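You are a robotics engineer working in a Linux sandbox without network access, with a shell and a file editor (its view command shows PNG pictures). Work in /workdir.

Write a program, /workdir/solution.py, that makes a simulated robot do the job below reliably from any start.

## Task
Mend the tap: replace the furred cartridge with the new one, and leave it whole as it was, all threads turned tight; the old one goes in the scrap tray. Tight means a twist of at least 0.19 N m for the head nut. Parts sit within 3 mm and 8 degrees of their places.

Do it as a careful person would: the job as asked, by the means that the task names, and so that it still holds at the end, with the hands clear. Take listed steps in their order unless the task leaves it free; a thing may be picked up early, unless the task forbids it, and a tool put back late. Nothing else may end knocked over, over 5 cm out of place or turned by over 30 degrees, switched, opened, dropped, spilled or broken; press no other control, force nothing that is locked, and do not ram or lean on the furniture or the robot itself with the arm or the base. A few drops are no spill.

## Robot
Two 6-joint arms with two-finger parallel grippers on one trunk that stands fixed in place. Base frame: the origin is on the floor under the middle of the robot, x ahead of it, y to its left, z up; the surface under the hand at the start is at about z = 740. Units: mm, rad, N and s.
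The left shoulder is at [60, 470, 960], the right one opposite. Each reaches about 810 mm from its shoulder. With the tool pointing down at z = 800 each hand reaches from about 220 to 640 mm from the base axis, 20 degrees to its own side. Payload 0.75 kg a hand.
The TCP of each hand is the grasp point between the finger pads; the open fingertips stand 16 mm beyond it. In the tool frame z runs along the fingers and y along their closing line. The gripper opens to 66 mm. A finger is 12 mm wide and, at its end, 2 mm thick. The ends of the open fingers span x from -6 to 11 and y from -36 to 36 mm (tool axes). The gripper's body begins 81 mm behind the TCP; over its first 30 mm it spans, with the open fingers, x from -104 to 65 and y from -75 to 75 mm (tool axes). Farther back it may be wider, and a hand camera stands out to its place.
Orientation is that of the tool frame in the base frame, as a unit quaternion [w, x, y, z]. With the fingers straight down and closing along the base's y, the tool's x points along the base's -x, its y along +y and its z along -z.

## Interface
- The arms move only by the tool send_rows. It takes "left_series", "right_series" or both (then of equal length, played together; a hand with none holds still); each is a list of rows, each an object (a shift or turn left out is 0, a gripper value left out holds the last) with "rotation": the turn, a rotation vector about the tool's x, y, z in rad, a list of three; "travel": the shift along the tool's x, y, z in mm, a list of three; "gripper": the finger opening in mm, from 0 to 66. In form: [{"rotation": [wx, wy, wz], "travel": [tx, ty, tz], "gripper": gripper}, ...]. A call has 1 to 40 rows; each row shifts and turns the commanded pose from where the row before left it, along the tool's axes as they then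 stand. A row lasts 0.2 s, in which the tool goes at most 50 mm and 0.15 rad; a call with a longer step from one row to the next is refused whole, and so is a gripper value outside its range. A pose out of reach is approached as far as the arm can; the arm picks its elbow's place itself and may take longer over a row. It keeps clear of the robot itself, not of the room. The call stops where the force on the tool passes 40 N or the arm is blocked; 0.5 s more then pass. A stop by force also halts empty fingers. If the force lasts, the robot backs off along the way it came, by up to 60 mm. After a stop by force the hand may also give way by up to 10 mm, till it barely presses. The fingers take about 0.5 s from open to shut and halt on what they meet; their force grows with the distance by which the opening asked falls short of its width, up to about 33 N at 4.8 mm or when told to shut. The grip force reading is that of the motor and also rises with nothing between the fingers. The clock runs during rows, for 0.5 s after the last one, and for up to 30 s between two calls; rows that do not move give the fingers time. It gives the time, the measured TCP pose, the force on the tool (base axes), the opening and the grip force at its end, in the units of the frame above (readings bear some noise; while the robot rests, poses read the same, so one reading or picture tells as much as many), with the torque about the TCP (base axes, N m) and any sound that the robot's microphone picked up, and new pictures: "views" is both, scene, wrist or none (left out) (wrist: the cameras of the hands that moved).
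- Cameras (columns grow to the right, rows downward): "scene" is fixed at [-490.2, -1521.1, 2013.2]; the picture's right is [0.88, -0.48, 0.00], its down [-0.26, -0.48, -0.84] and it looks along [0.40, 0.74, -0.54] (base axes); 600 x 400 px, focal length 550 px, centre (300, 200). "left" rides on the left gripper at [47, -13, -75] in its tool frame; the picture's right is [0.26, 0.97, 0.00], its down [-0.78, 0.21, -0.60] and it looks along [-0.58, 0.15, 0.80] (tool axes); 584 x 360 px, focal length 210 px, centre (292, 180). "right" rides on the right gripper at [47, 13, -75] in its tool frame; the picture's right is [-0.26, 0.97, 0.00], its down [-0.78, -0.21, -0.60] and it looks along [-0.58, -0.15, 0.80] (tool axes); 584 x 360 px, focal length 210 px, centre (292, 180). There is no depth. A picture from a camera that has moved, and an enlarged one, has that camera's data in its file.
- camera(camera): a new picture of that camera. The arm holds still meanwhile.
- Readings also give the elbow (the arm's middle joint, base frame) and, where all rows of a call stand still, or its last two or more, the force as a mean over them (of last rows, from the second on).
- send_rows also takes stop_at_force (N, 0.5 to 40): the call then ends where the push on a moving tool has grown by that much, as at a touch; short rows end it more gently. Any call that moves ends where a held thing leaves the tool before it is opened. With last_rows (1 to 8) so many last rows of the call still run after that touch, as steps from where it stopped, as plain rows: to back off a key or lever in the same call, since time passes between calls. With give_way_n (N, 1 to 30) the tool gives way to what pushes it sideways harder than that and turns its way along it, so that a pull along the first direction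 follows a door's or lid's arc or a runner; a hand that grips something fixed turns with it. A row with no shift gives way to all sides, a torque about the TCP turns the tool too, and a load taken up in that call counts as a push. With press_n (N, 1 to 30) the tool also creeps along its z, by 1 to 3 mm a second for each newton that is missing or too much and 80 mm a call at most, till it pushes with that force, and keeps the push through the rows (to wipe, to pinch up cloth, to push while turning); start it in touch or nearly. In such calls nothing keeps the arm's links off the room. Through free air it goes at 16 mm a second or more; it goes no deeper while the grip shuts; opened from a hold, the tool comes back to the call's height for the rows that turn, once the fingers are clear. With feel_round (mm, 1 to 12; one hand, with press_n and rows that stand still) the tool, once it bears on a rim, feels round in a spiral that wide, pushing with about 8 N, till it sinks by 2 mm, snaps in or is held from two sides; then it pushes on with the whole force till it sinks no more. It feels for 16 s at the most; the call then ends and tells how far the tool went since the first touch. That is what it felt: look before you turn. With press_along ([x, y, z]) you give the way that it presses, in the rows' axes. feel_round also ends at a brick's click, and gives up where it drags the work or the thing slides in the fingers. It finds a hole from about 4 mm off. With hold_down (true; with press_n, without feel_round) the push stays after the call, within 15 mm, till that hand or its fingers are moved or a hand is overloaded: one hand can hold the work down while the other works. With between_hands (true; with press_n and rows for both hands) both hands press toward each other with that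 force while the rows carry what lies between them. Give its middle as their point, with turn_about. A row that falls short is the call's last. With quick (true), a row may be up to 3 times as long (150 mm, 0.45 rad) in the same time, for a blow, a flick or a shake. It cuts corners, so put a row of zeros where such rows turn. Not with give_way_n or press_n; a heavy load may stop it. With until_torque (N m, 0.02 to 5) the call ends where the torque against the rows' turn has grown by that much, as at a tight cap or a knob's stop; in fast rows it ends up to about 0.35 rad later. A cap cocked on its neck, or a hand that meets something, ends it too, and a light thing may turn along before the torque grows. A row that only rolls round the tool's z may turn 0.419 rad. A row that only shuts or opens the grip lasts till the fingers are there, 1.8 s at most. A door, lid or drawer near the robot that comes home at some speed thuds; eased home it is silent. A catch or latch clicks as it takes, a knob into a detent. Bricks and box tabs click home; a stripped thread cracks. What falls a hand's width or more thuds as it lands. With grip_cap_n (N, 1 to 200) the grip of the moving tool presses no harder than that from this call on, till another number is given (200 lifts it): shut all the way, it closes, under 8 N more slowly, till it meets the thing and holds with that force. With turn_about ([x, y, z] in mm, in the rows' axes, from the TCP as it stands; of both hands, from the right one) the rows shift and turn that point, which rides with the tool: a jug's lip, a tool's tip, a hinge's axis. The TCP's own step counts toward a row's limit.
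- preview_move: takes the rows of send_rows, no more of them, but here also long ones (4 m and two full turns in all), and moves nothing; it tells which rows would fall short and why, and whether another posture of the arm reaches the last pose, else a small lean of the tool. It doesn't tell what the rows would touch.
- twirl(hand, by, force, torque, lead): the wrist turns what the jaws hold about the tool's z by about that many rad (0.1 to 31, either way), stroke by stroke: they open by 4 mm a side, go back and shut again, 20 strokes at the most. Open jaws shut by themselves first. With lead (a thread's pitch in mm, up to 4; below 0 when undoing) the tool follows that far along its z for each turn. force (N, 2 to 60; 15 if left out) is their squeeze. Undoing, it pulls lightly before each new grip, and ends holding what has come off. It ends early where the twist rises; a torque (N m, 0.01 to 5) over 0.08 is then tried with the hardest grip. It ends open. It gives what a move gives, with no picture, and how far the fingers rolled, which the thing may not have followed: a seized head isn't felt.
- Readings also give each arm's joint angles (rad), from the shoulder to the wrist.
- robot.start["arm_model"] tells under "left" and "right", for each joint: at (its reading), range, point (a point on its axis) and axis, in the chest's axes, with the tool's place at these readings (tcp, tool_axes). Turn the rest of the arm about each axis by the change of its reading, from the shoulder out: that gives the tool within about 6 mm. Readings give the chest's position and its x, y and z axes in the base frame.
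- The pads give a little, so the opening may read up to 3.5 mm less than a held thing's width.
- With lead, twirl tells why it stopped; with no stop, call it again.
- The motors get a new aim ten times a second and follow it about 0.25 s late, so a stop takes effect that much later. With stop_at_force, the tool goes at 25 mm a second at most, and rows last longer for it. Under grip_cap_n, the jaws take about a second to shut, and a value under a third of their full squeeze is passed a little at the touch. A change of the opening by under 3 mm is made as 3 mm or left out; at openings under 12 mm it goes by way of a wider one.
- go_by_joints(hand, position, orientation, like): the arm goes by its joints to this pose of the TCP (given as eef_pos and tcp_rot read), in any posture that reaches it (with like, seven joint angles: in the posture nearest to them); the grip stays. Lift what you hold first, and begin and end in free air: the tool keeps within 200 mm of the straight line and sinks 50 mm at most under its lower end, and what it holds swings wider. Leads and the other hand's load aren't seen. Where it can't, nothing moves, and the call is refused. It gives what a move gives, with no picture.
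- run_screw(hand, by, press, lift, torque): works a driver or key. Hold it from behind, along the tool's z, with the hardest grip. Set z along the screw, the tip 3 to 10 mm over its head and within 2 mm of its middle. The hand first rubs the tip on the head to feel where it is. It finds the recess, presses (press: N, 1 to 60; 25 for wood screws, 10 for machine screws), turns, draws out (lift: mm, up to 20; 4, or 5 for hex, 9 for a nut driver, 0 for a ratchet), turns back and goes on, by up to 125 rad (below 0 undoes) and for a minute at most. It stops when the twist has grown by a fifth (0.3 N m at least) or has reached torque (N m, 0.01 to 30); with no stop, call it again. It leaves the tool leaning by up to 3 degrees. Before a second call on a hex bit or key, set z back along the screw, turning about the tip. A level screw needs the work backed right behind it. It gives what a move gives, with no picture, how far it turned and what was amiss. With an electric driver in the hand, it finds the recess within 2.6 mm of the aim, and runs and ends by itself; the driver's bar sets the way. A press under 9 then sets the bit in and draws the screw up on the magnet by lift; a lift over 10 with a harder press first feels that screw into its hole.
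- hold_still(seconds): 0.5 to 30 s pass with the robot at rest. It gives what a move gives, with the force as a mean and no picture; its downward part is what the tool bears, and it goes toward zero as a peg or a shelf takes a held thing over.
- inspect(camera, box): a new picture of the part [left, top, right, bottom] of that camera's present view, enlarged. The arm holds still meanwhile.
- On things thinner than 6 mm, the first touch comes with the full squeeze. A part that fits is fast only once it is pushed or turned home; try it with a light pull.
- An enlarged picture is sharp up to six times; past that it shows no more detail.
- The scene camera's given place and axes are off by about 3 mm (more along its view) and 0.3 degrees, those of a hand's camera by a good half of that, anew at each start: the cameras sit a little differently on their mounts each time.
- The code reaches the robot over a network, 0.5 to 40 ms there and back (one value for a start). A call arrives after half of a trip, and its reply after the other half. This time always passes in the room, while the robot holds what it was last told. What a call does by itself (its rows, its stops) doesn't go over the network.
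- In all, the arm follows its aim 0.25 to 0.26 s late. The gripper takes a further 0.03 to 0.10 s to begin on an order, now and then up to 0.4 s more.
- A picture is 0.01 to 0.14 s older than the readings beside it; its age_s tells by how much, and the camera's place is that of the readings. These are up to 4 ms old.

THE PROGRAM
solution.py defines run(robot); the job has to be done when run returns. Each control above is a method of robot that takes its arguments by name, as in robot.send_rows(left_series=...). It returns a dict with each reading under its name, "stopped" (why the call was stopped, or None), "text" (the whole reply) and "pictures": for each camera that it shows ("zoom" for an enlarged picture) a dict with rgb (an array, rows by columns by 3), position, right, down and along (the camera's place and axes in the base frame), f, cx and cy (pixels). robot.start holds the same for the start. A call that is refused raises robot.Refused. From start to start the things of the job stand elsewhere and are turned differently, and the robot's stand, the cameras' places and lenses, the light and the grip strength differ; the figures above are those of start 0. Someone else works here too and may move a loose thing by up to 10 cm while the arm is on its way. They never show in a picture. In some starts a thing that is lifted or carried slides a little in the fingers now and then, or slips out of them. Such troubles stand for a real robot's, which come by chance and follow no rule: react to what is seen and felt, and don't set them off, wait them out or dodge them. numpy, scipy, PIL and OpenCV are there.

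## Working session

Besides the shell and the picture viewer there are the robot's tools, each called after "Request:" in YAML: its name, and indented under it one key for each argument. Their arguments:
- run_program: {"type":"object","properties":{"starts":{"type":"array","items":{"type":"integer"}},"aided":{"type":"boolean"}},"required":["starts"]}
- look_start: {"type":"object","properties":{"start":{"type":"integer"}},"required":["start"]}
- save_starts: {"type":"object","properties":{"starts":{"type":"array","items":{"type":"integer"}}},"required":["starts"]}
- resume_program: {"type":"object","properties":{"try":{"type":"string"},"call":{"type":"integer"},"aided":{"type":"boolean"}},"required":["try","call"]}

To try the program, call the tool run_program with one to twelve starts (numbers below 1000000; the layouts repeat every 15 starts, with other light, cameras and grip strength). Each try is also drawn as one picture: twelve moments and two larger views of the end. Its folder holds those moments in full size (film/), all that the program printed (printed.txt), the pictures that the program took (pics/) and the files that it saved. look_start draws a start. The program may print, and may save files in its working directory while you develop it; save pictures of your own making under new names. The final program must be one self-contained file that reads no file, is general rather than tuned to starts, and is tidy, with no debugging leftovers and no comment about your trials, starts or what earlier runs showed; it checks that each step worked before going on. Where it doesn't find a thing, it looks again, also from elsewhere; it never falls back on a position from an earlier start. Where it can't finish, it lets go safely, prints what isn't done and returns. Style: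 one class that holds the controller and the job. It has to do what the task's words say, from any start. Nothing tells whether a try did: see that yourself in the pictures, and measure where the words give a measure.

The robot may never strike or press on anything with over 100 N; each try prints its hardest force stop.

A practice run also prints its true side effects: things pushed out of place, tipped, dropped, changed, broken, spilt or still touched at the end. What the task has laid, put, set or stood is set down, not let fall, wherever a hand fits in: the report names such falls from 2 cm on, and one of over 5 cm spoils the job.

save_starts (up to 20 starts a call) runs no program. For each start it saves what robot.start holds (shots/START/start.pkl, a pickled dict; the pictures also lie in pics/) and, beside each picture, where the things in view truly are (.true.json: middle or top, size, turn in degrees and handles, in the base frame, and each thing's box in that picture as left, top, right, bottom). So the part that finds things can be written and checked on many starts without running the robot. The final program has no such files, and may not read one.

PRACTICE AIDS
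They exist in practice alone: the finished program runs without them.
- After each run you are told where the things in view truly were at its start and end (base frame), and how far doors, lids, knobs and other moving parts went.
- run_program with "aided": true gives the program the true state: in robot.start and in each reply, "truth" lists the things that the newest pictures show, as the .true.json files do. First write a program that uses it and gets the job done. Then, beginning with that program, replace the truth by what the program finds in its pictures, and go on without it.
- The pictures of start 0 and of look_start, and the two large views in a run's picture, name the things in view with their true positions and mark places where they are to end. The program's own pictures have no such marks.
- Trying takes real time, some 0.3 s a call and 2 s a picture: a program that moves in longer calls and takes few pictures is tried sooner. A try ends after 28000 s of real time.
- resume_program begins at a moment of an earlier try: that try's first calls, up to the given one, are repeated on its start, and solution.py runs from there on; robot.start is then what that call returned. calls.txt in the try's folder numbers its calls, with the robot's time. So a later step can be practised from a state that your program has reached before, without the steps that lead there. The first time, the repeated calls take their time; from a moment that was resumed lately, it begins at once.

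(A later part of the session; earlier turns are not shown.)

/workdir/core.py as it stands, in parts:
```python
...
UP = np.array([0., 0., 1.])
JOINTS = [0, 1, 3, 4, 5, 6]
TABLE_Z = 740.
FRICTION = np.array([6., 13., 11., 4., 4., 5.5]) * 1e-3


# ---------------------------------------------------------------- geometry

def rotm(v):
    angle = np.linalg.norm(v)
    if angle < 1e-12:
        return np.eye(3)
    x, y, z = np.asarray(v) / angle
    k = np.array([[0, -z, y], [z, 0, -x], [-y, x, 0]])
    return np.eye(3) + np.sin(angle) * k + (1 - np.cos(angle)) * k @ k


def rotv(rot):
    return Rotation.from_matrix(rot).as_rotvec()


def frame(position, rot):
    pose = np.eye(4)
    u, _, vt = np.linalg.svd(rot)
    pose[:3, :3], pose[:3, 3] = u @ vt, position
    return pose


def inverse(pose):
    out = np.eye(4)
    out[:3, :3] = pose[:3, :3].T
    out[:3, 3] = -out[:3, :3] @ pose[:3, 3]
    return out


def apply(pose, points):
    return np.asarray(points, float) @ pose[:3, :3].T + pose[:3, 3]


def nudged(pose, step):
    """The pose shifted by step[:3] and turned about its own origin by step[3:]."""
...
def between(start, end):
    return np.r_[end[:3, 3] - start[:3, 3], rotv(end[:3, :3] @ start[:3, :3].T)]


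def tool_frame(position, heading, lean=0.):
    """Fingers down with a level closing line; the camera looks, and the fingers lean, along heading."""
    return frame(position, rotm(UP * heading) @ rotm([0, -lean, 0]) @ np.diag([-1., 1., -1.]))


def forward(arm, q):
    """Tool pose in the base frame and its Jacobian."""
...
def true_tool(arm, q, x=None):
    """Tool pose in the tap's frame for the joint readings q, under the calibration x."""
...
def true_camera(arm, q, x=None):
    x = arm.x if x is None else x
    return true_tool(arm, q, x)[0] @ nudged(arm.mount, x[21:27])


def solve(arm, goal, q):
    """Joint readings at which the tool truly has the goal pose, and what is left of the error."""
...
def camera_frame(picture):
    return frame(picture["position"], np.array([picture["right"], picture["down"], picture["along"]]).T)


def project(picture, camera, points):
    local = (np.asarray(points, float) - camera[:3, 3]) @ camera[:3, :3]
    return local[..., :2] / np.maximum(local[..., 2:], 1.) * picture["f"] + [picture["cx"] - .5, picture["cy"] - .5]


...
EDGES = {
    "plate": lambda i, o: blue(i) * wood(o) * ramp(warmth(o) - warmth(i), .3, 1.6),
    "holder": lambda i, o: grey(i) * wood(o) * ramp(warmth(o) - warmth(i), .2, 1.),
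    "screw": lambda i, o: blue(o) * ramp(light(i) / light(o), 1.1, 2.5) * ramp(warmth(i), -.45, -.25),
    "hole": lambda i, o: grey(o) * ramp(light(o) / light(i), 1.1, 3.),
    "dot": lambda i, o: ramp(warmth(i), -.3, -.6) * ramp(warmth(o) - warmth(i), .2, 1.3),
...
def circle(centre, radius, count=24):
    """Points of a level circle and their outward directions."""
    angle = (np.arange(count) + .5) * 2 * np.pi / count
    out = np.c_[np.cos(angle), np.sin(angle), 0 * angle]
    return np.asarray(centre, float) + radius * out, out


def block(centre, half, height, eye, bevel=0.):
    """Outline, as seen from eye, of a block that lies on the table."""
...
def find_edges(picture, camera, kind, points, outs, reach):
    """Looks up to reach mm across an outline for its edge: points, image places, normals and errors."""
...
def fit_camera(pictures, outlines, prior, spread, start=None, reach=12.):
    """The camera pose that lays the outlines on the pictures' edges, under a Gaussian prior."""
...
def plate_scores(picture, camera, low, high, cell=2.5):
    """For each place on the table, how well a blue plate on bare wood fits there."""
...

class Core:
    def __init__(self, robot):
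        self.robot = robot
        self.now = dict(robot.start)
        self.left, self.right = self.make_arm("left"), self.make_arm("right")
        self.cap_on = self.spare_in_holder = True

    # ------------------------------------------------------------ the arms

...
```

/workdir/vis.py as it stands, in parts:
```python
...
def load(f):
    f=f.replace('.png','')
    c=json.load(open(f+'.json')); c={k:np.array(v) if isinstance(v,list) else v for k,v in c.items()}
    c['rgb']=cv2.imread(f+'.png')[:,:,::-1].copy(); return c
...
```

```bash
cd /workdir && for r in 008 010 013 014; do echo "== $r"; cat runs/${r}_start4/solution.py | tail -n +3; done; grep -l "until_torque" runs/*/solution.py
```

```text
== 008
class J(Debug,Core): pass
def run(robot):
    s=J(robot)
    try:
        print(s.find_tap())
        L,R=s.left,s.right
        s.move(L,tool_frame(np.r_[L.x[15:17]+[200,-150],300],-.5))
        for arm,sg in ((R,1),(L,-1)):
            b=s.bearing(arm,[0,0]); u=np.array([np.cos(b),np.sin(b),0]); far=np.linalg.norm(arm.x[15:17])
            back=max(50,far-530)
            first=True
            for bk,z,dh,lean in ((back,260,-.5*sg,0),(back,250,.6*sg,0),(back,250,-1.3*sg,0),(back+60,230,0,.35),(back,240,0,0)):
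                g=tool_frame(-u*bk+UP*z,b+dh,lean); s.move(arm,g,rest=1); s.show(arm,'move',g)
                s.sight(arm,search=first); first=False
            if arm is R: s.move(arm,tool_frame(np.r_[arm.x[15:17]+[200,150*sg],300],.5*sg))
        b=s.bearing(L,[0,0]); u=np.array([np.cos(b),np.sin(b),0])
        s.move(L,tool_frame(-u*170+UP*130,b,.6),rest=1)
        whole(s,L,'obs'); zoom(s,L,[0,0,140],[30,30,50],'obsz')
        s.checkpoint('cal')
        b=s.bearing(R,[0,0])
        g=tool_frame([0,0,230],b); s.move(R,g,within=1.); s.show(R,'above',g); s.sight(R)
        g=tool_frame([0,0,168],b); s.move(R,g,10,within=1.); s.show(R,'at',g)
        whole(s,R,'at'); whole(s,L,'obs')
        s.checkpoint('atcap')
        s.grip(R,0); s.show(R,'grip',g); s.cap_on=False
        zoom(s,L,[0,0,150],[30,30,50],'obsz')
        for k in range(12):
            s.send(R,[solve(R,nudged(true_tool(R,R.command)[0],UP*3),R.command)[0]],rest=1); s.show(R,'pull',g)
        zoom(s,L,[0,0,170],[30,30,50],'obsz')
        g=tool_frame([0,0,260],b); s.move(R,g,10); s.show(R,'up',g)
        whole(s,L,'obs'); truth(s); zoom(s,L,[0,0,160],[25,25,40],'obsz');whole(s,R,'held'); truth(s)
        s.checkpoint('capup')
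    finally: s.dump()
== 010
class J(Debug,Core): pass
def run(robot):
    s=J.restore(robot,'/workdir/runs/009_start4/ck_atnut.pkl')
    try:
        L,R=s.left,s.right
        b=s.bearing(R,[0,0]); e6=np.eye(6)[5]
        print(R.limits, R.q, R.axes[5])
        def roll(a):
            n=int(abs(a)/.14)+1; return s.send(R,[R.command+e6*a*(k+1)/n for k in range(n)],rest=1)
        def lift(d):
            return s.send(R,[solve(R,nudged(true_tool(R,R.command)[0],UP*d),R.command)[0]],rest=1)
        def sh(t): s.show(R,t+f' q6={R.q[5]:.3f} lag={(R.command-R.q)*1e3}')
        g=tool_frame([0,0,135],b); s.settle(R,g,.8)
        roll(2-R.q[5]); sh('rolled')
        s.grip(R,0); sh('grip')
        for k in range(12):
            roll(-.006); sh('step')
        for k in range(5):
            roll(-.03); sh('step')
        for st in range(7):
            roll(-2-R.q[5]); sh('stroke')
            z=s.pose(R)[2,3]; lift(7); sh('pull'); 
            whole(s,L,'obs'); truth(s,names=['nut','spring'])
            if s.pose(R)[2,3]>z+4: break
            lift(-5); s.grip(R,56); roll(2-R.q[5]); sh('back'); s.grip(R,0); sh('grip')
        s.checkpoint('off')
        for k in range(10): lift(4); sh('lift')
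        zoom(s,L,[0,0,150],[30,30,50],'obsz')
        g=tool_frame([0,0,230],b); s.move(R,g,10); sh('up')
        zoom(s,L,[0,0,140],[25,25,40],'obsz'); whole(s,L,'obs'); truth(s,names=['nut','spring','furred','washer']); whole(s,R,'held')
        s.checkpoint('nutup')
    finally: s.dump()
== 013
class J(Debug,Core): pass
def at(point,heading,lean,local):
    g=tool_frame([0,0,0],heading,lean); g[:3,3]=np.array(point)-g[:3,:3]@local; return g
def run(robot):
    s=J.restore(robot,'/workdir/runs/011_start4/ck_atring.pkl')
    try:
        L,R=s.left,s.right
        b=s.bearing(R,[0,0]); e6=np.eye(6)[5]; TIP=[3.5,0,16]; PAD=[2.5,0,0]
        def sh(t,a=R,g=None): s.show(a,t,g)
        s.move(R,at([0,0,150],b,0,TIP),8,within=1); s.grip(R,18)
        h=s.lower(R,at([0,0,130],b,0,TIP),step=2)+130; s.relax(R); print('ring top',h)
        s.move(R,at([0,0,h+3],b,0,TIP)); s.grip(R,42)
        g=at([0,0,h-6],b,0,TIP); s.move(R,g,3); s.settle(R,g,.7,1); s.relax(R); sh('at',R,g)
        s.grip(R,0); sh('grip',R,g); zoom(s,L,[0,0,140],[25,25,40],'obsz')
        g=at([0,0,200],b,0,TIP); s.move(R,g,10); sh('up')
        zoom(s,R,apply(s.pose(R),[0,0,10]),[18,18,18],'ringheld'); whole(s,L,'obs'); truth(s,names=['thrust','furred'])
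        if [t for t in s.now['truth'] if 'furred' in t['name']][0]['centre'][2]>880: return
        P=[50,-135]; bp=s.bearing(R,P)
        s.move(R,at([*P,200],bp,0,TIP))
        g=at([*P,108],bp,0,TIP); s.move(R,g,15,within=.7); sh('over',R,g); whole(s,R,'w'); truth(s,names=['thrust'])
        s.checkpoint('ringover')
        s.lower(R,at([*P,45],bp,0,TIP),step=4); s.relax(R)
        s.grip(R,44); s.move(R,tool_frame([*P,130],bp),10); whole(s,R,'w'); truth(s,names=['thrust','new'])
        s.move(R,tool_frame([*P,240],bp))
        bl=s.bearing(L,[0,0]); u=np.array([np.cos(bl),np.sin(bl),0]); G=[3,0,6]
        s.move(L,tool_frame(-u*60+UP*220,bl,.5)); s.grip(L,30)
        s.move(L,at([0,0,205],bl,.5,G),within=1.5); g=at([0,0,160],bl,.5,G); s.move(L,g,10,within=.8); sh('atold',L,g); whole(s,L,'atold')
        s.grip(L,0); sh('grip',L,g); s.move(L,at([0,0,215],bl,.5,G),8); whole(s,L,'old'); truth(s,names=['furred'])
        T=[18,202]; bt=s.bearing(L,T)
        s.move(L,at([*T,215],bt-.9,.5,G)); g=at([*T,92],bt-.9,.5,G); s.move(L,g,15,within=1.5); whole(s,L,'old'); truth(s,names=['furred'])
        s.lower(L,at([*T,70],bt-.9,.5,G)); s.relax(L); s.grip(L,30); s.move(L,at([*T,180],bt-.9,.5,G),10); whole(s,L,'tray'); truth(s,names=['furred'])
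        s.move(L,tool_frame(-u*170+UP*200,bl,.4)); s.grip(L,66); s.move(L,tool_frame(-u*170+UP*130,bl,.6),rest=1)
        s.move(R,tool_frame([*P,130],bp)); s.grip(R,30); g=at([*P,82],bp,0,PAD); s.move(R,g,10,within=.7); s.relax(R); sh('atnew',R,g); whole(s,R,'atnew')
        s.grip(R,0); sh('grip',R,g); s.move(R,at([*P,120],bp,0,PAD),8); s.spare_in_holder=False
        s.move(R,at([*P,225],bp,0,PAD)); s.move(R,at([0,0,225],b,0,PAD)); 
        g=at([0,0,210],b,0,PAD); s.move(R,g,10,within=.7); sh('over',R,g); whole(s,R,'newheld'); truth(s,names=['thrust','new']); zoom(s,L,[0,0,145],[25,25,40],'obsz')
        s.checkpoint('newover')
        s.lower(R,at([0,0,156],b,0,PAD),step=4); s.relax(R); s.grip(R,60); s.move(R,tool_frame([0,0,230],b),10); whole(s,R,'w'); truth(s,names=['thrust','new'])
        N=[-67,-205.6]; bn=s.bearing(R,N)
        s.move(R,tool_frame([*N,230],bn)); s.move(R,tool_frame([*N,90],bn)); g=tool_frame([*N,24],bn); s.move(R,g,10,within=.7); s.relax(R); s.grip(R,0); sh('nut',R,g)
        s.move(R,tool_frame([*N,215],bn)); s.move(R,tool_frame([0,0,215],b)); g=tool_frame([0,0,208],b); s.move(R,g,10,within=.7); sh('over',R,g); zoom(s,R,apply(s.pose(R),[0,0,-5]),[22,22,22],'nutheld'); whole(s,R,'w'); truth(s,names=['nut','spring'])
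        s.checkpoint('nutover')
        s.lower(R,tool_frame([0,0,130],b),step=4); zoom(s,L,[0,0,145],[25,25,40],'obsz'); whole(s,R,'w'); truth(s,names=['nut','spring'])
        s.checkpoint('nuton')
    finally: s.dump()
== 014
class J(Debug,Core): pass
def run(robot):
    s=J.restore(robot,'/workdir/runs/013_start4/ck_nuton.pkl')
    try:
        L,R=s.left,s.right
        b=s.bearing(R,[0,0]); e6=np.eye(6)[5]
        def roll(a,step=.14,down=0,**k):
            n=int(abs(a)/step)+1; dq=solve(R,nudged(s.pose(R),-UP*down),R.q)[0]-R.q
            return s.send(R,[R.command+(e6*a+dq)*(i+1)/n for i in range(n)],**k)
        def sh(t): s.show(R,t+f' q6={R.q[5]:.3f} lag6={(R.command-R.q)[5]*1e3:.0f}')
        s.relax(R); s.grip(R,58); whole(s,L,'obs'); truth(s,names=['nut'])
        for st in range(6):
            roll(-2-R.q[5]); g=tool_frame([0,0,143-1.6*st],b+2); s.settle(R,g,1.); s.relax(R); s.grip(R,0); sh('grip')
            roll(0,down=4)
            if st<4: roll(4,down=1.6,until_torque=.25); sh('stroke')
            else:
                out=[]
                for k in range(40):
                    roll(.1,down=.04); out.append(f"{R.q[5]:.2f}:{(R.command-R.q)[5]*1e3:.0f}/{s.now['right_torque'][2]:.2f}")
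                    if abs(s.now['right_torque'][2])>.3: break
                print(' '.join(out))
            whole(s,L,'obs'); truth(s,names=['nut'])
            if abs(s.now['right_torque'][2])>.3: break
            s.relax(R); s.grip(R,58)
        s.checkpoint('seated')
        out=[]
        for k in range(60):
            roll(.02); out.append(f"{R.q[5]:.2f}:{(R.command-R.q)[5]*1e3:.0f}/{s.now['right_torque'][2]:.2f}")
        print(' '.join(out)); whole(s,L,'obs'); truth(s,names=['nut'])
    finally: s.dump()
runs/014_start4/solution.py
```

```bash
cd /workdir && mkdir -p old && mv an*.py cal.py dev.py kin.py vis.py old/ && python3 - <<'E'
src=open('core.py').read()
head=src[:src.index('class Core:')]
head=head.replace('''FRICTION = np.array([6., 13., 11., 4., 4., 5.5]) * 1e-3
''','''FRICTION = np.array([6., 13., 11., 4., 4., 5.5]) * 1e-3
ROLL = np.eye(6)[5]
PAD = np.array([3., 0., 6.])
CARRY_Z = 218.
AXIS = np.zeros(2)
HOLDER = np.array([50., -135.])
PITCH = 2.5


class Trouble(Exception):
    """A step has not worked."""


class Dropped(Trouble):
    """The held part has left the fingers."""
''')
head=head.replace('''def tool_frame(position, heading, lean=0.):
    """Fingers down with a level closing line; the camera looks, and the fingers lean, along heading."""
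    return frame(position, rotm(UP * heading) @ rotm([0, -lean, 0]) @ np.diag([-1., 1., -1.]))
''','''def tool_frame(position, heading, lean=0., local=(0., 0., 0.)):
    """The tool with its point local at position: fingers down, leaning along heading, closing line level."""
    rot = rotm(UP * heading) @ rotm([0, -lean, 0]) @ np.diag([-1., 1., -1.])
    return frame(np.asarray(position, float) - rot @ local, rot)


def attitude(pose):
    """Heading and lean of a tool pose."""
    return np.arctan2(-pose[0, 1], pose[1, 1]), np.arctan2(-pose[2, 0], -pose[2, 2])


def hand_points(opening):
    """Points on the outside of the fingers and the gripper's body, in tool axes."""
    points = [(x, y, z) for x in (-104, -60, -20, 20, 65) for y in (-75, -25, 25, 75) for z in (-81, -111)]
    for s in np.linspace(0, 1, 7):
        for x in (-6 - 18 * s, 11 + 18 * s):
            for y in (opening / 2, opening / 2 + 3 + 39 * s):
                points += [(x, y, 18 - 99 * s), (x, -y, 18 - 99 * s)]
    return np.array(points, float)
''')
open('head.py','w').write(head)
E
cat > body.py <<'E'
class TapMender:
    def __init__(self, robot):
        self.robot = robot
        self.now = dict(robot.start)
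        self.left, self.right = self.make_arm("left"), self.make_arm("right")
        self.cap = self.make_part("cap", 36.3, 18., 19.5, 37.4, (0, 0, 145))
        self.nut = self.make_part("nut", 42.3, 20., 22., 57., (0, 0, 110))
        self.ring = self.make_part("ring", 28.6, 3., 15.5, 9., (0, 0, 131.5))
        self.old = self.make_part("old cartridge", 7.8, 72., 15.5, 91., (0, 0, 86))
        self.new = self.make_part("new cartridge", 7.8, 72., 15.5, 91., (*HOLDER, 4))
        self.parts = [self.cap, self.nut, self.ring, self.old, self.new]
        self.tray = None

    @staticmethod
    def make_part(name, gap, grip, radius, height, foot):
        return SimpleNamespace(name=name, gap=gap, grip=grip, radius=radius, height=height,
                               foot=np.array(foot, float), axis=UP.copy(), held=False)

    # ------------------------------------------------------------ the arms

    def make_arm(self, name):
        start = self.robot.start
        model = start["arm_model"][name]
        chest = frame(start["chest position"], np.array(start["chest axes"]).T)
        axes = np.array(model["axis"])[JOINTS] @ chest[:3, :3].T
        arm = SimpleNamespace(
            name=name, side=1 if name == "left" else -1, hold=None, sag=np.zeros(6),
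            at=np.array(model["at"])[JOINTS], axes=axes / np.linalg.norm(axes, axis=1)[:, None],
            points=apply(chest, np.array(model["point"])[JOINTS]),
            tool=chest @ frame(model["tcp"], np.array(model["tool_axes"]).T),
            limits=np.array(model["range"])[JOINTS].T + [[.12], [-.12]])
        self.read(arm)
        arm.command, arm.q_seen = arm.q.copy(), arm.q.copy()
        arm.mount = inverse(forward(arm, arm.q)[0]) @ camera_frame(start["pictures"][name])
        arm.x = np.zeros(27)
        arm.x[15:18] = arm.points[1] - UP * TABLE_Z
        arm.slop = np.array([1.5, 1.5, 2, 3, 3, 3]) * 1e-3
        arm.cov = np.diag(np.r_[.02, .02, .025, .06, .04, .07, arm.slop, .01, .01, .01,
                                12, 12, 3, .002, .002, .03, 1.5, 1.5, 1.5, .003, .003, .003] ** 2)
        return arm

    def read(self, arm):
        """Joint angles that agree best with the joint and the pose readings."""
        w, x, y, z = self.now[arm.name + "_tcp_rot"]
        pose = frame(self.now[arm.name + "_eef_pos"], Rotation.from_quat([x, y, z, w]).as_matrix())
        q = np.array(self.now[arm.name + "_joint angles"])[JOINTS]
        at, jacobian = forward(arm, q)
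        weight = np.array([.12, .12, .12, 8e-4, 8e-4, 8e-4]) ** -2
        arm.q = q + np.linalg.solve(jacobian.T * weight @ jacobian + np.eye(6) / 6e-4 ** 2,
                                    jacobian.T * weight @ between(at, pose))
        arm.gap = self.now[arm.name + "_finger_gap"]
        arm.force = np.array(self.now[arm.name + "_wrist_force"])
        arm.twist = self.now[arm.name + "_torque"][2]

    def call(self, control, **arguments):
        reply = getattr(self.robot, control)(**arguments)
        self.now.update(reply)
        self.read(self.left)
        self.read(self.right)
        return reply

    def pose(self, arm):
        return true_tool(arm, arm.q)[0]

    def send(self, arm, commands, rest=0, gripper=None, **options):
        """Sends joint commands as rows; returns why the arm was stopped, if it was."""
        rows, last, stopped = [], forward(arm, arm.command)[0], None
        for command in commands:
            pose = forward(arm, command)[0]
            step = inverse(last) @ pose
            rows.append({"travel": step[:3, 3].tolist(), "rotation": rotv(step[:3, :3]).tolist()})
            last, arm.command = pose, command
        rows += [{} for _ in range(rest)]
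        if gripper is not None:
            rows[0]["gripper"] = float(gripper)
        while rows and not stopped:
            stopped = self.call("send_rows", **{arm.name + "_series": rows[:40]}, **options)["stopped"]
            rows = rows[40:]
        if stopped:
            arm.command = arm.q.copy()
        if arm.hold and (arm.gap < arm.hold.part.gap / 2 or "left the tool" in (stopped or "")):
            part, arm.hold.part.foot = arm.hold.part, apply(self.pose(arm), arm.hold.foot)
            part.held, arm.hold = False, None
            raise Dropped("the %s slipped out of the fingers" % part.name)
        return stopped

    def follow(self, arm, path, learn=.5, start=None, **options):
        """Runs along joint waypoints, each joint's command leading by that joint's friction."""
        path, start = np.array(path), arm.q if start is None else start
        steps = np.diff(np.vstack([start, path]), axis=0)
        lead, leads = np.clip((arm.command - start - arm.sag) / FRICTION, -1, 1), []
        for k in range(len(path)):
            ahead = steps[k:k + 3].sum(0)
            lead = np.where(np.abs(ahead) > 8e-4, np.sign(ahead), lead * .5)
            leads.append(lead)
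        stopped = self.send(arm, path + arm.sag + FRICTION * leads, **options)
        if stopped:
            raise Trouble("the %s arm was stopped (%s)" % (arm.name, stopped))
        moved = (np.abs(lead) == 1) & (np.abs(path[-1] - start) > 8e-4)
        arm.sag += np.clip((path[-1] - arm.q) * moved * learn, -.008, .008)

    def move(self, arm, goal, step=25., within=None, **options):
        """Goes along the straight line to the goal pose, slowly at both ends."""
        start = self.pose(arm)
        way = between(start, goal)
        count = int(max(np.linalg.norm(way[:3]) / step, np.linalg.norm(way[3:]) / .09) * 1.25) + 1
        q, path = arm.q, []
        for t in np.arange(1, count + 1) / count:
            q, error = solve(arm, nudged(start, way * (t - np.sin(2 * np.pi * t) / (8 * np.pi))), q)
            if error > 1:
                raise Trouble("the %s arm cannot reach %s" % (arm.name, goal[:3, 3].round()))
            path.append(q)
        self.follow(arm, path, **options)
        if within:
            self.settle(arm, goal, within)

    def settle(self, arm, goal, within, upright=.5):
        """Takes out the error that friction has left, moving as few joints as will do."""
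        weight = np.array([1, 1, upright, 40, 40, 10])
        for _ in range(20):
            pose, jacobian = true_tool(arm, arm.q)
            error, jacobian = between(pose, goal) * weight, jacobian * weight[:, None]
            if np.linalg.norm(error) < within:
                return
            chosen = []
            while len(chosen) < 6:
                fits = {j: np.linalg.lstsq(jacobian[:, chosen + [j]], error, rcond=None)[0] for j in range(6) if j not in chosen}
                left = {j: np.linalg.norm(error - jacobian[:, chosen + [j]] @ step) for j, step in fits.items()}
                chosen.append(min(left, key=left.get))
                if left[chosen[-1]] < .6 * within:
                    break
            target = arm.q.copy()
            target[chosen] += fits[chosen[-1]]
            self.follow(arm, [target])

    def lower(self, arm, goal, push=5., step=3.):
        """Goes straight down in short steps till something bears the hand up; returns its height over the goal."""
        height, free, sags = self.pose(arm)[2, 3] - goal[2, 3], [], [arm.sag.copy()]
        last = solve(arm, nudged(goal, UP * height), arm.q)[0]
        while height > -3 * step - 3:
            height -= step
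            target = solve(arm, nudged(goal, UP * height), last)[0]
            self.follow(arm, [target], learn=.3, start=last)
            last = target
            sags.append(arm.sag.copy())
            if len(free) >= 2 and arm.force[2] > np.median(free[-5:]) + push:
                arm.sag = sags[max(len(sags) - 3, 0)]
                break
            free.append(arm.force[2])
        return self.pose(arm)[2, 3] - goal[2, 3]

    def shift(self, arm, up=0., roll=0., **options):
        """Raises and rolls the command as it stands, so that a push that is there stays."""
        way = solve(arm, nudged(self.pose(arm), UP * up), arm.q)[0] - arm.q + ROLL * roll
        count = int(max(abs(roll) / .14, abs(up) / 8)) + 1
        return self.send(arm, [arm.command + way * (k + 1) / count for k in range(count)], **options)

    def relax(self, arm):
        self.send(arm, [arm.q + arm.sag])

    def grip(self, arm, opening):
        self.send(arm, [], rest=1, gripper=opening)

    # ------------------------------------------------------------ planning

    def bearing(self, arm, point):
        way = np.asarray(point)[:2] - arm.x[15:17]
        return np.arctan2(way[1], way[0])

    def stretch(self, arm, pose):
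        """Distance from the shoulder to the wrist."""
        return np.linalg.norm(apply(pose, [0, 0, -200]) - arm.x[15:18])

    def lean_for(self, arm, point):
        """The least lean at which the arm reaches the point with ease."""
        return next((lean for lean in np.arange(0, 1.2, .05)
                     if self.stretch(arm, tool_frame(point, self.bearing(arm, point), lean)) < 584), 1.2)

    def clearance(self, points, but=None):
        """How far the points keep from the tap, the holder, the leaflet and the parts that stand about."""
        posts = [(0, 0, 24, 125), (-35, 0, 16, 98), (-65, 0, 16, 98), (-95, 0, 18, 98), (50, -135, 28, 22), (50, -185, 28, 22)]
        posts += [(*part.foot[:2], part.radius, part.foot[2] + part.height) for part in self.parts
                  if not part.held and part is not but and (but is None or np.linalg.norm((part.foot - but.foot)[:2]) > 5)]
        posts = np.array(posts, float)
        beside = np.linalg.norm(points[:, None, :2] - posts[:, :2], axis=2) - posts[:, 2]
        leaflet = (95 + .55 * points[:, 2] - points[:, 0]) * .85
        return min(np.maximum(beside, points[:, 2:] - posts[:, 3]).min(), leaflet.min())

    def heading_for(self, arm, point, lean, local, opening, part=None):
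        """The heading at which the hand has room at the point, and the wrist is neither straight nor wound up."""
        bearing, best = self.bearing(arm, point), []
        hand = hand_points(opening)
        for turn in np.arange(-6, 7) * .25:
            pose = tool_frame(point, bearing + turn, lean, local)
            high = nudged(pose, UP * max(CARRY_Z - pose[2, 3], 0))
            cost = abs(turn + .1 * arm.side) + .5 * max(15 - self.clearance(apply(pose, hand), part), 0)
            for each in (pose, high):
                q, error = solve(arm, each, np.r_[arm.q[0], .5, 1., 0., 1.2, 0.])
                cost += 20 * max(.5 - q[4], 0) + 100 * (error > 1) + max(self.stretch(arm, each) - 590, 0)
            best.append((cost, bearing + turn))
        return min(best)[1]

    def travel(self, arm, goal, step=25., within=None):
        """Goes to the goal pose by way of a height that clears everything."""
        start = self.pose(arm)
        if np.linalg.norm((goal - start)[:2, 3]) > 15:
            for pose in (start, goal):
                if pose[2, 3] < CARRY_Z - 8:
                    self.move(arm, self.raised(arm, pose), 20.)
        self.move(arm, goal, step, within)

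    def raised(self, arm, pose):
        """The pose lifted to the carrying height; an empty hand leans as far as its reach asks."""
        point, (heading, lean) = np.r_[pose[:2, 3], CARRY_Z], attitude(pose)
        if arm.hold is None and self.stretch(arm, tool_frame(point, heading, lean)) > 592:
            heading, lean = self.bearing(arm, point), self.lean_for(arm, point)
        return tool_frame(point, heading, lean)

    def park(self, arm):
        self.travel(arm, tool_frame(np.r_[arm.x[15:17] + [200, -150 * arm.side], 300], -.5 * arm.side))

    def make_way(self, arm):
        """Takes the other arm out of this one's way."""
        other = self.left if arm is self.right else self.right
        if np.linalg.norm(self.pose(other)[:2, 3] - other.x[15:17] - [200, -150 * other.side]) > 30:
            self.park(other)

    # ------------------------------------------------------------- looking

    def outlines(self, eye):
        screws = [circle((38 * a, 48 * b, 9.3), 4.25, 12) for a in (1, -1) for b in (1, -1)]
        found = [("plate", *block((0, 0), (49.8, 59.8), 8.1, eye, 1.4)),
                 ("screw", *map(np.vstack, zip(*screws))),
                 ("holder", *block((50, -159.9), (21.9, 49.9), 21.8, eye)),
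                 ("hole", *circle((50, -185, 21.8), 12.75))]
        if self.is_at(self.cap, AXIS):
            found.append(("dot", *circle((0, 0, 182.4), 6.9)))
        if self.is_at(self.new, HOLDER) and not self.is_at(self.ring, HOLDER):
            found.append(("flange", *circle((*HOLDER, 49.5), 15.45)))
        return found

    @staticmethod
    def is_at(part, place):
        return not part.held and np.linalg.norm(part.foot[:2] - place) < 5

    def enlarge(self, arm, points, margin=6):
        """An enlarged picture of that part of the arm's view which holds the points."""
        whole = self.robot.start["pictures"][arm.name]
        size = np.array(whole["rgb"].shape[1::-1])
        pixels = np.clip(project(whole, true_camera(arm, arm.q), points), 0, size)
        low, high = pixels.min(0) - margin, pixels.max(0) + margin
        box = np.clip(((high - low) / size).max(), 1 / 6, 1) * size
        corner = np.clip((low + high - box) / 2, 0, size - box)
        box = [int(round(v)) for v in (*corner, *(corner + box))]
        return self.call("inspect", camera=arm.name, box=box)["pictures"]["zoom"]

    def camera_jacobian(self, arm, x):
        camera = true_camera(arm, arm.q, x)
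        return camera, np.array([between(camera, true_camera(arm, arm.q, x + 1e-5 * e)) for e in np.eye(27)]).T / 1e-5

    def sight(self, arm, search=False):
        """Takes the tap's fixed outlines as landmarks and improves the arm's calibration by them."""
        marks = np.vstack([outline[1] for outline in self.outlines(true_camera(arm, arm.q)[:3, 3])])
        picture = self.enlarge(arm, marks, 30 if search else 6)
        keep = np.ones(27)
        keep[6:12] = np.exp(-np.abs(arm.q - arm.q_seen).sum() / 1.5)
        arm.x, arm.cov, arm.q_seen = arm.x * keep, arm.cov * np.outer(keep, keep), arm.q.copy()
        arm.cov[6:12, 6:12] += np.diag((1 - keep[6:12] ** 2) * arm.slop ** 2)
        noise = np.diag(np.array([.1, .1, .1, 5e-4, 5e-4, 5e-4]) ** 2)
        prior, jacobian = self.camera_jacobian(arm, arm.x)
        spread = jacobian @ arm.cov @ jacobian.T + noise
        start = prior
        if search:
            score = plate_scores(picture, prior, (-150, -150), (150, 150))
            start = nudged(prior, np.r_[150 - 2.5 * np.array(np.unravel_index(score.argmax(), score.shape)), 0])
        camera, left_over, good = fit_camera([picture], self.outlines, prior, spread, start, 12 if search else 5)
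        if good < (40 if search else 25):
            return 0
        x = arm.x
        for _ in range(3):
            at, jacobian = self.camera_jacobian(arm, x)
            spread = jacobian @ arm.cov @ jacobian.T + noise
            gain = arm.cov @ jacobian.T @ np.linalg.inv(spread)
            x = arm.x + gain @ (between(at, camera) + jacobian @ (x - arm.x))
        left_over = np.linalg.inv(np.linalg.inv(left_over) + np.linalg.inv(spread) * .05)
        arm.x, arm.cov = x, arm.cov - gain @ (spread - left_over) @ gain.T
        return good

    def find_tap(self):
        low, high, total = np.array([150., -400.]), np.array([750., 400.]), 0
        for picture in self.robot.start["pictures"].values():
            score = plate_scores(picture, nudged(camera_frame(picture), -UP * TABLE_Z), low, high)
            total = total + cv2.GaussianBlur(cv2.dilate(np.maximum(score, 0), np.ones((5, 5))), (0, 0), 4)
        place = low + 2.5 * np.array(np.unravel_index(total.argmax(), total.shape))
        for arm in (self.left, self.right):
            arm.x[15:17] = arm.points[1, :2] - place

    def calibrate(self, arm):
        """Looks at the tap from several sides, to learn where the hand truly is."""
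        self.make_way(arm)
        bearing, far = self.bearing(arm, AXIS), np.linalg.norm(arm.x[15:17])
        back, way, seen = max(50, far - 530), arm.x[15:17] / far, 0
        for more, z, turn, lean in ((0, 260, .5, 0), (0, 250, -.6, 0), (0, 250, 1.3, 0), (60, 230, 0, .35), (0, 240, 0, 0)):
            self.move(arm, tool_frame(np.r_[way * (back + more), z], bearing + turn * arm.side, lean), rest=1)
            seen += self.sight(arm, search=not seen) > 0
        if seen < 3:
            raise Trouble("the %s camera has not found the tap" % arm.name)
        arm.lean = self.lean_for(arm, UP * CARRY_Z)
        self.move(arm, tool_frame(np.r_[way * 25, CARRY_Z], self.bearing(arm, AXIS), arm.lean), rest=1)
        self.sight(arm)

    def locate(self, arm, part):
        raise NotImplementedError

    def check_hold(self, arm):
        raise NotImplementedError

    def locate_tray(self, arm):
        raise NotImplementedError

    # ------------------------------------------------------------ handling

    def close_on(self, arm, part):
        self.relax(arm)
        self.grip(arm, 0)
        if abs(arm.gap - part.gap) > 2.5:
            self.grip(arm, part.gap + 20)
            raise Trouble("the fingers have not caught the %s" % part.name)
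        pose = self.pose(arm)
        foot = apply(inverse(pose), part.foot) * [1, 0, 1]
        part.held, arm.hold = True, SimpleNamespace(part=part, foot=foot, lean=attitude(pose)[1])

    def let_go(self, arm):
        part = arm.hold.part
        self.relax(arm)
        part.foot, part.held, arm.hold = apply(self.pose(arm), arm.hold.foot), False, None
        self.grip(arm, min(part.gap + 20, 64))
        pose = self.pose(arm)
        self.move(arm, nudged(pose, UP * (part.foot[2] + part.height + 40 - pose[2, 3])), 8.)

    def approach(self, arm, part, local=PAD):
        """Brings the open hand over a standing part and looks where that is; returns the heading for the grip."""
        opening = min(part.gap + 22, 64)
        self.make_way(arm)
        for _ in range(5):
            place = part.foot.copy()
            heading = self.heading_for(arm, place + UP * part.grip, arm.lean, local, opening, part)
            self.travel(arm, tool_frame(place + UP * (part.height + 28), heading, arm.lean, local), 15.)
            self.grip(arm, opening)
            self.locate(arm, part)
            if np.linalg.norm(part.foot - place) < 10:
                return heading
        raise Trouble("the %s keeps changing its place" % part.name)

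    def take(self, arm, part):
        heading = self.approach(arm, part)
        self.move(arm, tool_frame(part.foot + UP * part.grip, heading, arm.lean, PAD), 8., .8)
        self.close_on(arm, part)
        return self.loosen(arm)

    def loosen(self, arm):
        """Tries with a light pull whether the held part comes, and lifts it clear if so."""
        start = self.pose(arm)
        for _ in range(5):
            self.shift(arm, 4.)
            if self.pose(arm)[2, 3] > start[2, 3] + 5:
                self.move(arm, nudged(start, UP * min(CARRY_Z - start[2, 3], 80)), 6.)
                return True
        self.let_go(arm)
        return False

    def take_ring(self, arm):
        """Feels for the ring's top, so that the fingertips take the ring and not the flange under it."""
        ring, tip = self.ring, np.array([3.5 + 8 * arm.lean, 0, 16])
        heading = self.approach(arm, ring, tip)
        top = tool_frame(ring.foot + UP * ring.height, heading, arm.lean, tip)
        self.move(arm, nudged(top, UP * 10), 8., 1.)
        self.grip(arm, 18)
        touch = self.lower(arm, top, step=2.)
        self.relax(arm)
        self.move(arm, nudged(top, UP * (touch + 3)))
        self.grip(arm, 42)
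        self.move(arm, nudged(top, UP * (touch - 6)), 3.)
        self.settle(arm, nudged(top, UP * (touch - 6)), .7, 1.)
        self.close_on(arm, ring)
        return self.loosen(arm)

    def holding(self, arm, point, heading):
        """The tool pose at which the held part stands upright on the point."""
        return tool_frame(point, heading, arm.hold.lean, arm.hold.foot)

    def bring(self, arm, point, hover):
        """Carries the held part over the point and looks how it sits in the fingers; returns the heading."""
        hold = arm.hold
        heading = self.heading_for(arm, point, hold.lean, hold.foot, hold.part.gap + 20, hold.part)
        self.travel(arm, self.holding(arm, point + UP * hover, heading), 15.)
        self.check_hold(arm)
        return heading

    def set_down(self, arm, point):
        heading = self.bring(arm, point, 18.)
        self.move(arm, self.holding(arm, point + UP * 12, heading), 8., 2.)
        self.lower(arm, self.holding(arm, point, heading))
        self.let_go(arm)

    def fit(self, arm, point, mouth):
        """Lowers the held part from over the mouth to the point; returns by how much it stays short of it."""
        hover = mouth + 10 - point[2]
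        heading = self.bring(arm, point, hover)
        self.sight(arm)
        self.move(arm, self.holding(arm, point + UP * hover, heading), 8., .7)
        return self.lower(arm, self.holding(arm, point, heading), step=3.5)

    def start_stroke(self, arm, roll):
        """Takes the nut with the tool upright and the wrist wound to roll."""
        nut = self.nut
        goal = tool_frame(UP * (nut.foot[2] + 26), self.bearing(arm, AXIS) - roll)
        self.shift(arm, roll=roll - arm.q[5])
        self.settle(arm, goal, 1.)
        self.relax(arm)
        self.grip(arm, 0)
        if abs(arm.gap - nut.gap) > 2.5:
            raise Trouble("the fingers have not caught the nut")

    def end_stroke(self, arm):
        self.relax(arm)
        self.grip(arm, 60)

    def reach_nut(self):
        arm = min((self.left, self.right), key=lambda each: np.linalg.norm(each.x[15:17]))
        self.make_way(arm)
        bearing = self.bearing(arm, AXIS)
        self.travel(arm, tool_frame(UP * 205, bearing, arm.lean), 15.)
        self.grip(arm, 62)
        self.sight(arm)
        self.move(arm, tool_frame(UP * (self.nut.foot[2] + 26), bearing), 8.)
        return arm

    def leave_nut(self, arm):
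        self.shift(arm, roll=-arm.q[5])
        self.move(arm, tool_frame(UP * 205, self.bearing(arm, AXIS), arm.lean), 8.)

    def unscrew(self):
        arm, nut = self.reach_nut(), self.nut
        for stroke in range(12):
            self.start_stroke(arm, 2.)
            height = self.pose(arm)[2, 3]
            self.shift(arm, 4 * PITCH / (2 * np.pi), -4.)
            rise = self.pose(arm)[2, 3] - height
            nut.foot[2] = min(nut.foot[2] + 4 * PITCH / (2 * np.pi), 117.5)
            height, off = self.pose(arm)[2, 3], False
            if stroke >= 4:
                self.shift(arm, 9., rest=1)
                off = self.pose(arm)[2, 3] > height + 4
                self.shift(arm, -9.)
            print("undo", stroke, round(rise, 2), off, arm.gap)
            self.end_stroke(arm)
            if off:
                return self.leave_nut(arm)
        self.leave_nut(arm)
        raise Trouble("the nut does not come off")

    def screw_on(self):
        arm, nut = self.reach_nut(), self.nut
        for _ in range(10):
            self.start_stroke(arm, -2.)
            self.shift(arm, -4.)
            stopped = self.shift(arm, -4 * PITCH / (2 * np.pi), 4., until_torque=.25)
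            print("screw", arm.q[5], arm.twist, stopped, self.pose(arm)[2, 3])
            nut.foot[2] = max(nut.foot[2] - (arm.q[5] + 2) * PITCH / (2 * np.pi), 110.)
            peak = 0
            if stopped:
                out = []
                for _ in range(20):
                    self.shift(arm, roll=.03)
                    peak = max(peak, arm.twist)
                    out.append("%.2f:%.2f" % (arm.q[5], arm.twist))
                    if peak > .5:
                        break
                print(*out)
            self.end_stroke(arm)
            if peak > .4:
                return self.leave_nut(arm)
        self.leave_nut(arm)
        raise Trouble("the nut does not come tight")

    # ------------------------------------------------------------- the job

    def run(self):
        left, right = self.left, self.right
        self.find_tap()
        self.calibrate(left)
        self.locate_tray(left)
        self.calibrate(right)
        assert self.take(right, self.cap)
        self.set_down(right, np.array([-70., -135., 0.]))
        self.unscrew()
        assert self.take(right, self.nut)
        self.set_down(right, np.array([-70., -215., 0.]))
        assert self.take_ring(right)
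        print("ring short", self.fit(right, np.r_[HOLDER, 49.5], 95.))
        self.let_go(right)
        assert self.take(left, self.old)
        self.bring(left, np.r_[self.tray, 4], 50.)
        self.locate_tray(left)
        self.set_down(left, np.r_[self.tray, 4])
        assert self.take(right, self.new)
        print("new short", self.fit(right, UP * 86, 120.))
        self.let_go(right)
        self.ring.foot = UP * 131.5
        assert self.take(right, self.nut)
        print("nut short", self.fit(right, UP * 117.5, 177.))
        self.let_go(right)
        self.screw_on()
        assert self.take(right, self.cap)
        print("cap short", self.fit(right, UP * 145, 177.))
        self.shift(right, -6., rest=1)
        self.let_go(right)
        self.park(right)
E
cat > build.sh <<'E'
#!/bin/sh
cd /workdir && cat head.py body.py > tap.py
E
chmod +x build.sh && ./build.sh
cat > dbg.py <<'E'
import pickle,os,sys,json,traceback,numpy as np,cv2
import tap
from tap import *
np.set_printoptions(precision=2,suppress=True,linewidth=200)
TRUE={'cap':'push cap','nut':'head nut','ring':'thrust ring','old cartridge':'furred cartridge','new cartridge':'new cartridge'}
def overlay(pic,cam,outs,reach=1.):
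    im=pic['rgb'][:,:,::-1].copy()
    for k,P,N in outs:
        for a in project(pic,cam,P):
            if np.abs(a).max()<2000: cv2.circle(im,tuple(np.round(a*16).astype(int)),12,(0,0,255),-1,cv2.LINE_AA,4)
        f=find_edges(pic,cam,k,P,N,reach) if k in EDGES else None
        if f is not None:
            for a in project(pic,cam,f[0]): cv2.circle(im,tuple(np.round(a*16).astype(int)),14,(0,255,0),-1,cv2.LINE_AA,4)
    return im
class Debug:
    ncall=0; nimg=0; ticks=None; tag='pic'; origin=None
    def call(s,control,**kw):
        r=super().call(control,**kw); s.ncall+=1
        if not hasattr(s,'trace'): s.trace=[]
        s.trace.append(dict(n=s.ncall,control=control,kw=kw,r={k:v for k,v in r.items() if k!='pictures'},ql=s.left.q.copy(),qr=s.right.q.copy(),cl=s.left.command.copy(),cr=s.right.command.copy(),xl=s.left.x.copy(),xr=s.right.x.copy(),sl=s.left.sag.copy(),sr=s.right.sag.copy()))
        if r.get('stopped'): print('   STOP',s.ncall,control,r['stopped'])
        extra=[l for l in r['text'].split('\n') if not l.startswith(('left','right','time','chest','stopped','stops so')) and 'times;' not in l and l.strip()]
        if extra and control not in('inspect','camera'): print('   TEXT',s.ncall,extra)
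        if control in('inspect','camera'):
            p=list(r['pictures'].values())[0]; s.lastpic=p
            if kw['camera']!='scene':
                arm=getattr(s,kw['camera']); os.makedirs('shots',exist_ok=True)
                h=arm.hold
                pickle.dump(dict(pic={k:v for k,v in p.items() if k not in('smooth','rgb')},png=cv2.imencode('.png',p['rgb'])[1],cam=true_camera(arm,arm.q),tool=s.pose(arm),gap=arm.gap,arm=arm.name,truth=r.get('truth'),origin=s.origin,
                    hold=h and (h.part.name,h.foot,h.lean),parts={q.name:(q.foot.copy(),q.axis.copy(),q.held) for q in s.parts}),open(f'shots/{s.ncall:04d}_{s.tag}.pkl','wb'))
        return r
    def img(s,im,tag):
        s.nimg+=1; os.makedirs('dbg',exist_ok=True); cv2.imwrite(f'dbg/{s.ncall:04d}_{tag}.jpg',im,[1,92])
    def sight(s,arm,search=False):
        tool=s.pose(arm); s.tag='sight'; good=super().sight(arm,search); d=between(tool,s.pose(arm)); s.tag='pic'
        print(f'   sight#{s.ncall} {arm.name[0]} at {tool[:3,3].round()} good={good} shift={d[:3]} rot={np.degrees(d[3:])}')
        cam=true_camera(arm,arm.q); s.img(overlay(s.lastpic,cam,s.outlines(cam[:3,3])),'sight'); return good
    def show(s,arm,tag='',goal=None):
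        P=s.pose(arm); n=s.now
        e=f'p={P[:3,3].round(1)}' if goal is None else f'err={between(goal,P)[:3].round(1)} {np.degrees(between(goal,P)[3:]).round(1)}'
        print(f"#{s.ncall} t={n['time']:.0f} {tag} {arm.name[0]} {e} Fz={arm.force[2]} Tz={n[arm.name+'_torque'][2]} gap={arm.gap} q={arm.q.round(2)}")
    def follow(s,arm,*a,**k):
        super().follow(arm,*a,**k)
        if s.ticks is not None:
            e=between(s.tgoal,s.pose(arm)); s.ticks.append(f'{e[2]:.0f}({e[0]:.1f},{e[1]:.1f}|{arm.force[2]:.0f})')
    def lower(s,arm,goal,*a,**k):
        s.ticks=[]; s.tgoal=goal; r=None
        try: r=super().lower(arm,goal,*a,**k); return r
        finally: print(f'   lower#{s.ncall}',' '.join(s.ticks),'->',r and np.round(r,1)); s.ticks=None
    def close_on(s,arm,part):
        try: super().close_on(arm,part)
        finally: s.show(arm,'close '+part.name+(f' foot={arm.hold.foot} lean={arm.hold.lean:.2f}' if arm.hold else ''))
    def let_go(s,arm):
        part=arm.hold.part; s.show(arm,'let go '+part.name); super().let_go(arm)
    def checkpoint(s,name):
        d={k:v for k,v in s.__dict__.items() if k not in('robot','trace','lastpic')}; d['start']=s.robot.start; d['ncall']=s.ncall; d['nimg']=s.nimg
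        pickle.dump(d,open(f'ck_{name}.pkl','wb')); print('CHECKPOINT',name,s.ncall)
    def dump(s): pickle.dump(dict(trace=getattr(s,'trace',[]),left=s.left,right=s.right),open('trace.pkl','wb'))
    @classmethod
    def restore(c,robot,path):
        s=c.__new__(c); d=pickle.load(open(path,'rb')); robot.start=d.pop('start'); s.__dict__.update(d); s.robot=robot; return s
def true_of(s,name):
    for t in s.now.get('truth') or []:
        if t['name']==name: return t
def tline(s,t):
    return f"{t['name']} c={np.array(t['centre'])-s.origin} tilt={t.get('tilt')} yaw={t.get('yaw')}"
def zoom(s,arm,centre,half,tag):
    c=np.array(centre,float); pts=c+np.array([[a,b,d] for a in(-1,1) for b in(-1,1) for d in(-1,1)])*half
    s.tag=tag; p=s.enlarge(arm,pts,0); s.img(p['rgb'][:,:,::-1].copy(),tag); s.tag='pic'; return p
def whole(s,arm,tag):
    s.tag=tag; p=s.call('camera',camera=arm.name)['pictures'][arm.name]; s.img(p['rgb'][:,:,::-1].copy(),tag); s.tag='pic'; return p
E
cat > solution.py <<'E'
import sys,os; sys.path.insert(0,'/workdir')
from dbg import *
class J(Debug,TapMender):
    def locate(s,arm,part):
        if np.linalg.norm(part.foot[:2])<5 or np.linalg.norm(part.foot[:2]-HOLDER)<5: s.sight(arm)
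        k=part.name[:3]
        zoom(s,arm,part.foot+UP*min(part.height,60)/2,[part.radius+8,part.radius+8,part.height/2+5],'at_'+k)
        whole(s,arm,'atw_'+k); t=true_of(s,TRUE[part.name])
        if t is None: print('NOT SEEN',part.name); return
        c=np.array(t['centre'])-s.origin; print('   locate',tline(s,t),'believed',part.foot)
        if np.linalg.norm(c[:2]-part.foot[:2])>3: print('MOVED',part.name); part.foot[:2]=c[:2]
    def check_hold(s,arm):
        h=arm.hold; part=h.part; k=part.name[:3]; P=s.pose(arm); f=apply(P,h.foot)
        zoom(s,arm,f+UP*part.height/2,[part.radius+4,part.radius+4,part.height/2+3],'held_'+k)
        whole(s,arm,'heldw_'+k); t=true_of(s,TRUE[part.name])
        if t is None: print('NOT SEEN held',part.name); return
        c=np.array(t['centre'])-s.origin; H=t['size'][2]; d=c-(f+UP*H/2)
        print('   HOLD',part.name,'off',d.round(1),'tilt',t['tilt'],'gap',arm.gap, 'SLID' if np.linalg.norm(d)>3 or t['tilt']>3 else '')
    def locate_tray(s,arm):
        whole(s,arm,'tray'); t=true_of(s,'scrap tray')
        if t is None: print('tray not seen')
        else:
            c=(np.array(t['centre'])-s.origin)[:2]
            if np.linalg.norm(c-s.tray)>3: print('MOVED tray',s.tray,c)
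            s.tray=c
    def let_go(s,arm):
        part=arm.hold.part; super().let_go(arm); whole(s,arm,'left_'+part.name[:3]); t=true_of(s,TRUE[part.name])
        print('   after',t and tline(s,t),'believed',part.foot)
def run(robot):
    s=J(robot)
    s.origin=np.array(true_of(s,'push cap')['centre'])*[1,1,0]+[0,0,740]; s.tray=(np.array(true_of(s,'scrap tray')['centre'])-s.origin)[:2]
    print('origin',s.origin,'tray',s.tray)
    try: s.run(); print('DONE')
    except Exception:
        traceback.print_exc(file=sys.stdout)
        for a in(s.left,s.right): whole(s,a,'fail')
    finally: s.dump()
E
python3 -c "import dbg"; python3 - <<'E'
import sys; sys.path.insert(0,'/workdir')
from tap import *
for h,l in ((.3,.2),(-2,.5),(2.5,-.3)): print(attitude(tool_frame([0,0,0],h,l)))
E
grep -n "T\b\|roll\|-2-R" /workdir/runs/014_start4/solution.py | head -5
```

```text
(np.float64(0.2999999999999999), np.float64(0.19999999999999996))
(np.float64(-1.9999999999999998), np.float64(0.5))
(np.float64(2.5), np.float64(-0.29999999999999993))
9:        def roll(a,step=.14,down=0,**k):
15:            roll(-2-R.q[5]); g=tool_frame([0,0,143-1.6*st],b+2); s.settle(R,g,1.); s.relax(R); s.grip(R,0); sh('grip')
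16:            roll(0,down=4)
17:            if st<4: roll(4,down=1.6,until_torque=.25); sh('stroke')
21:                    roll(.1,down=.04); out.append(f"{R.q[5]:.2f}:{(R.command-R.q)[5]*1e3:.0f}/{s.now['right_torque'][2]:.2f}")
```

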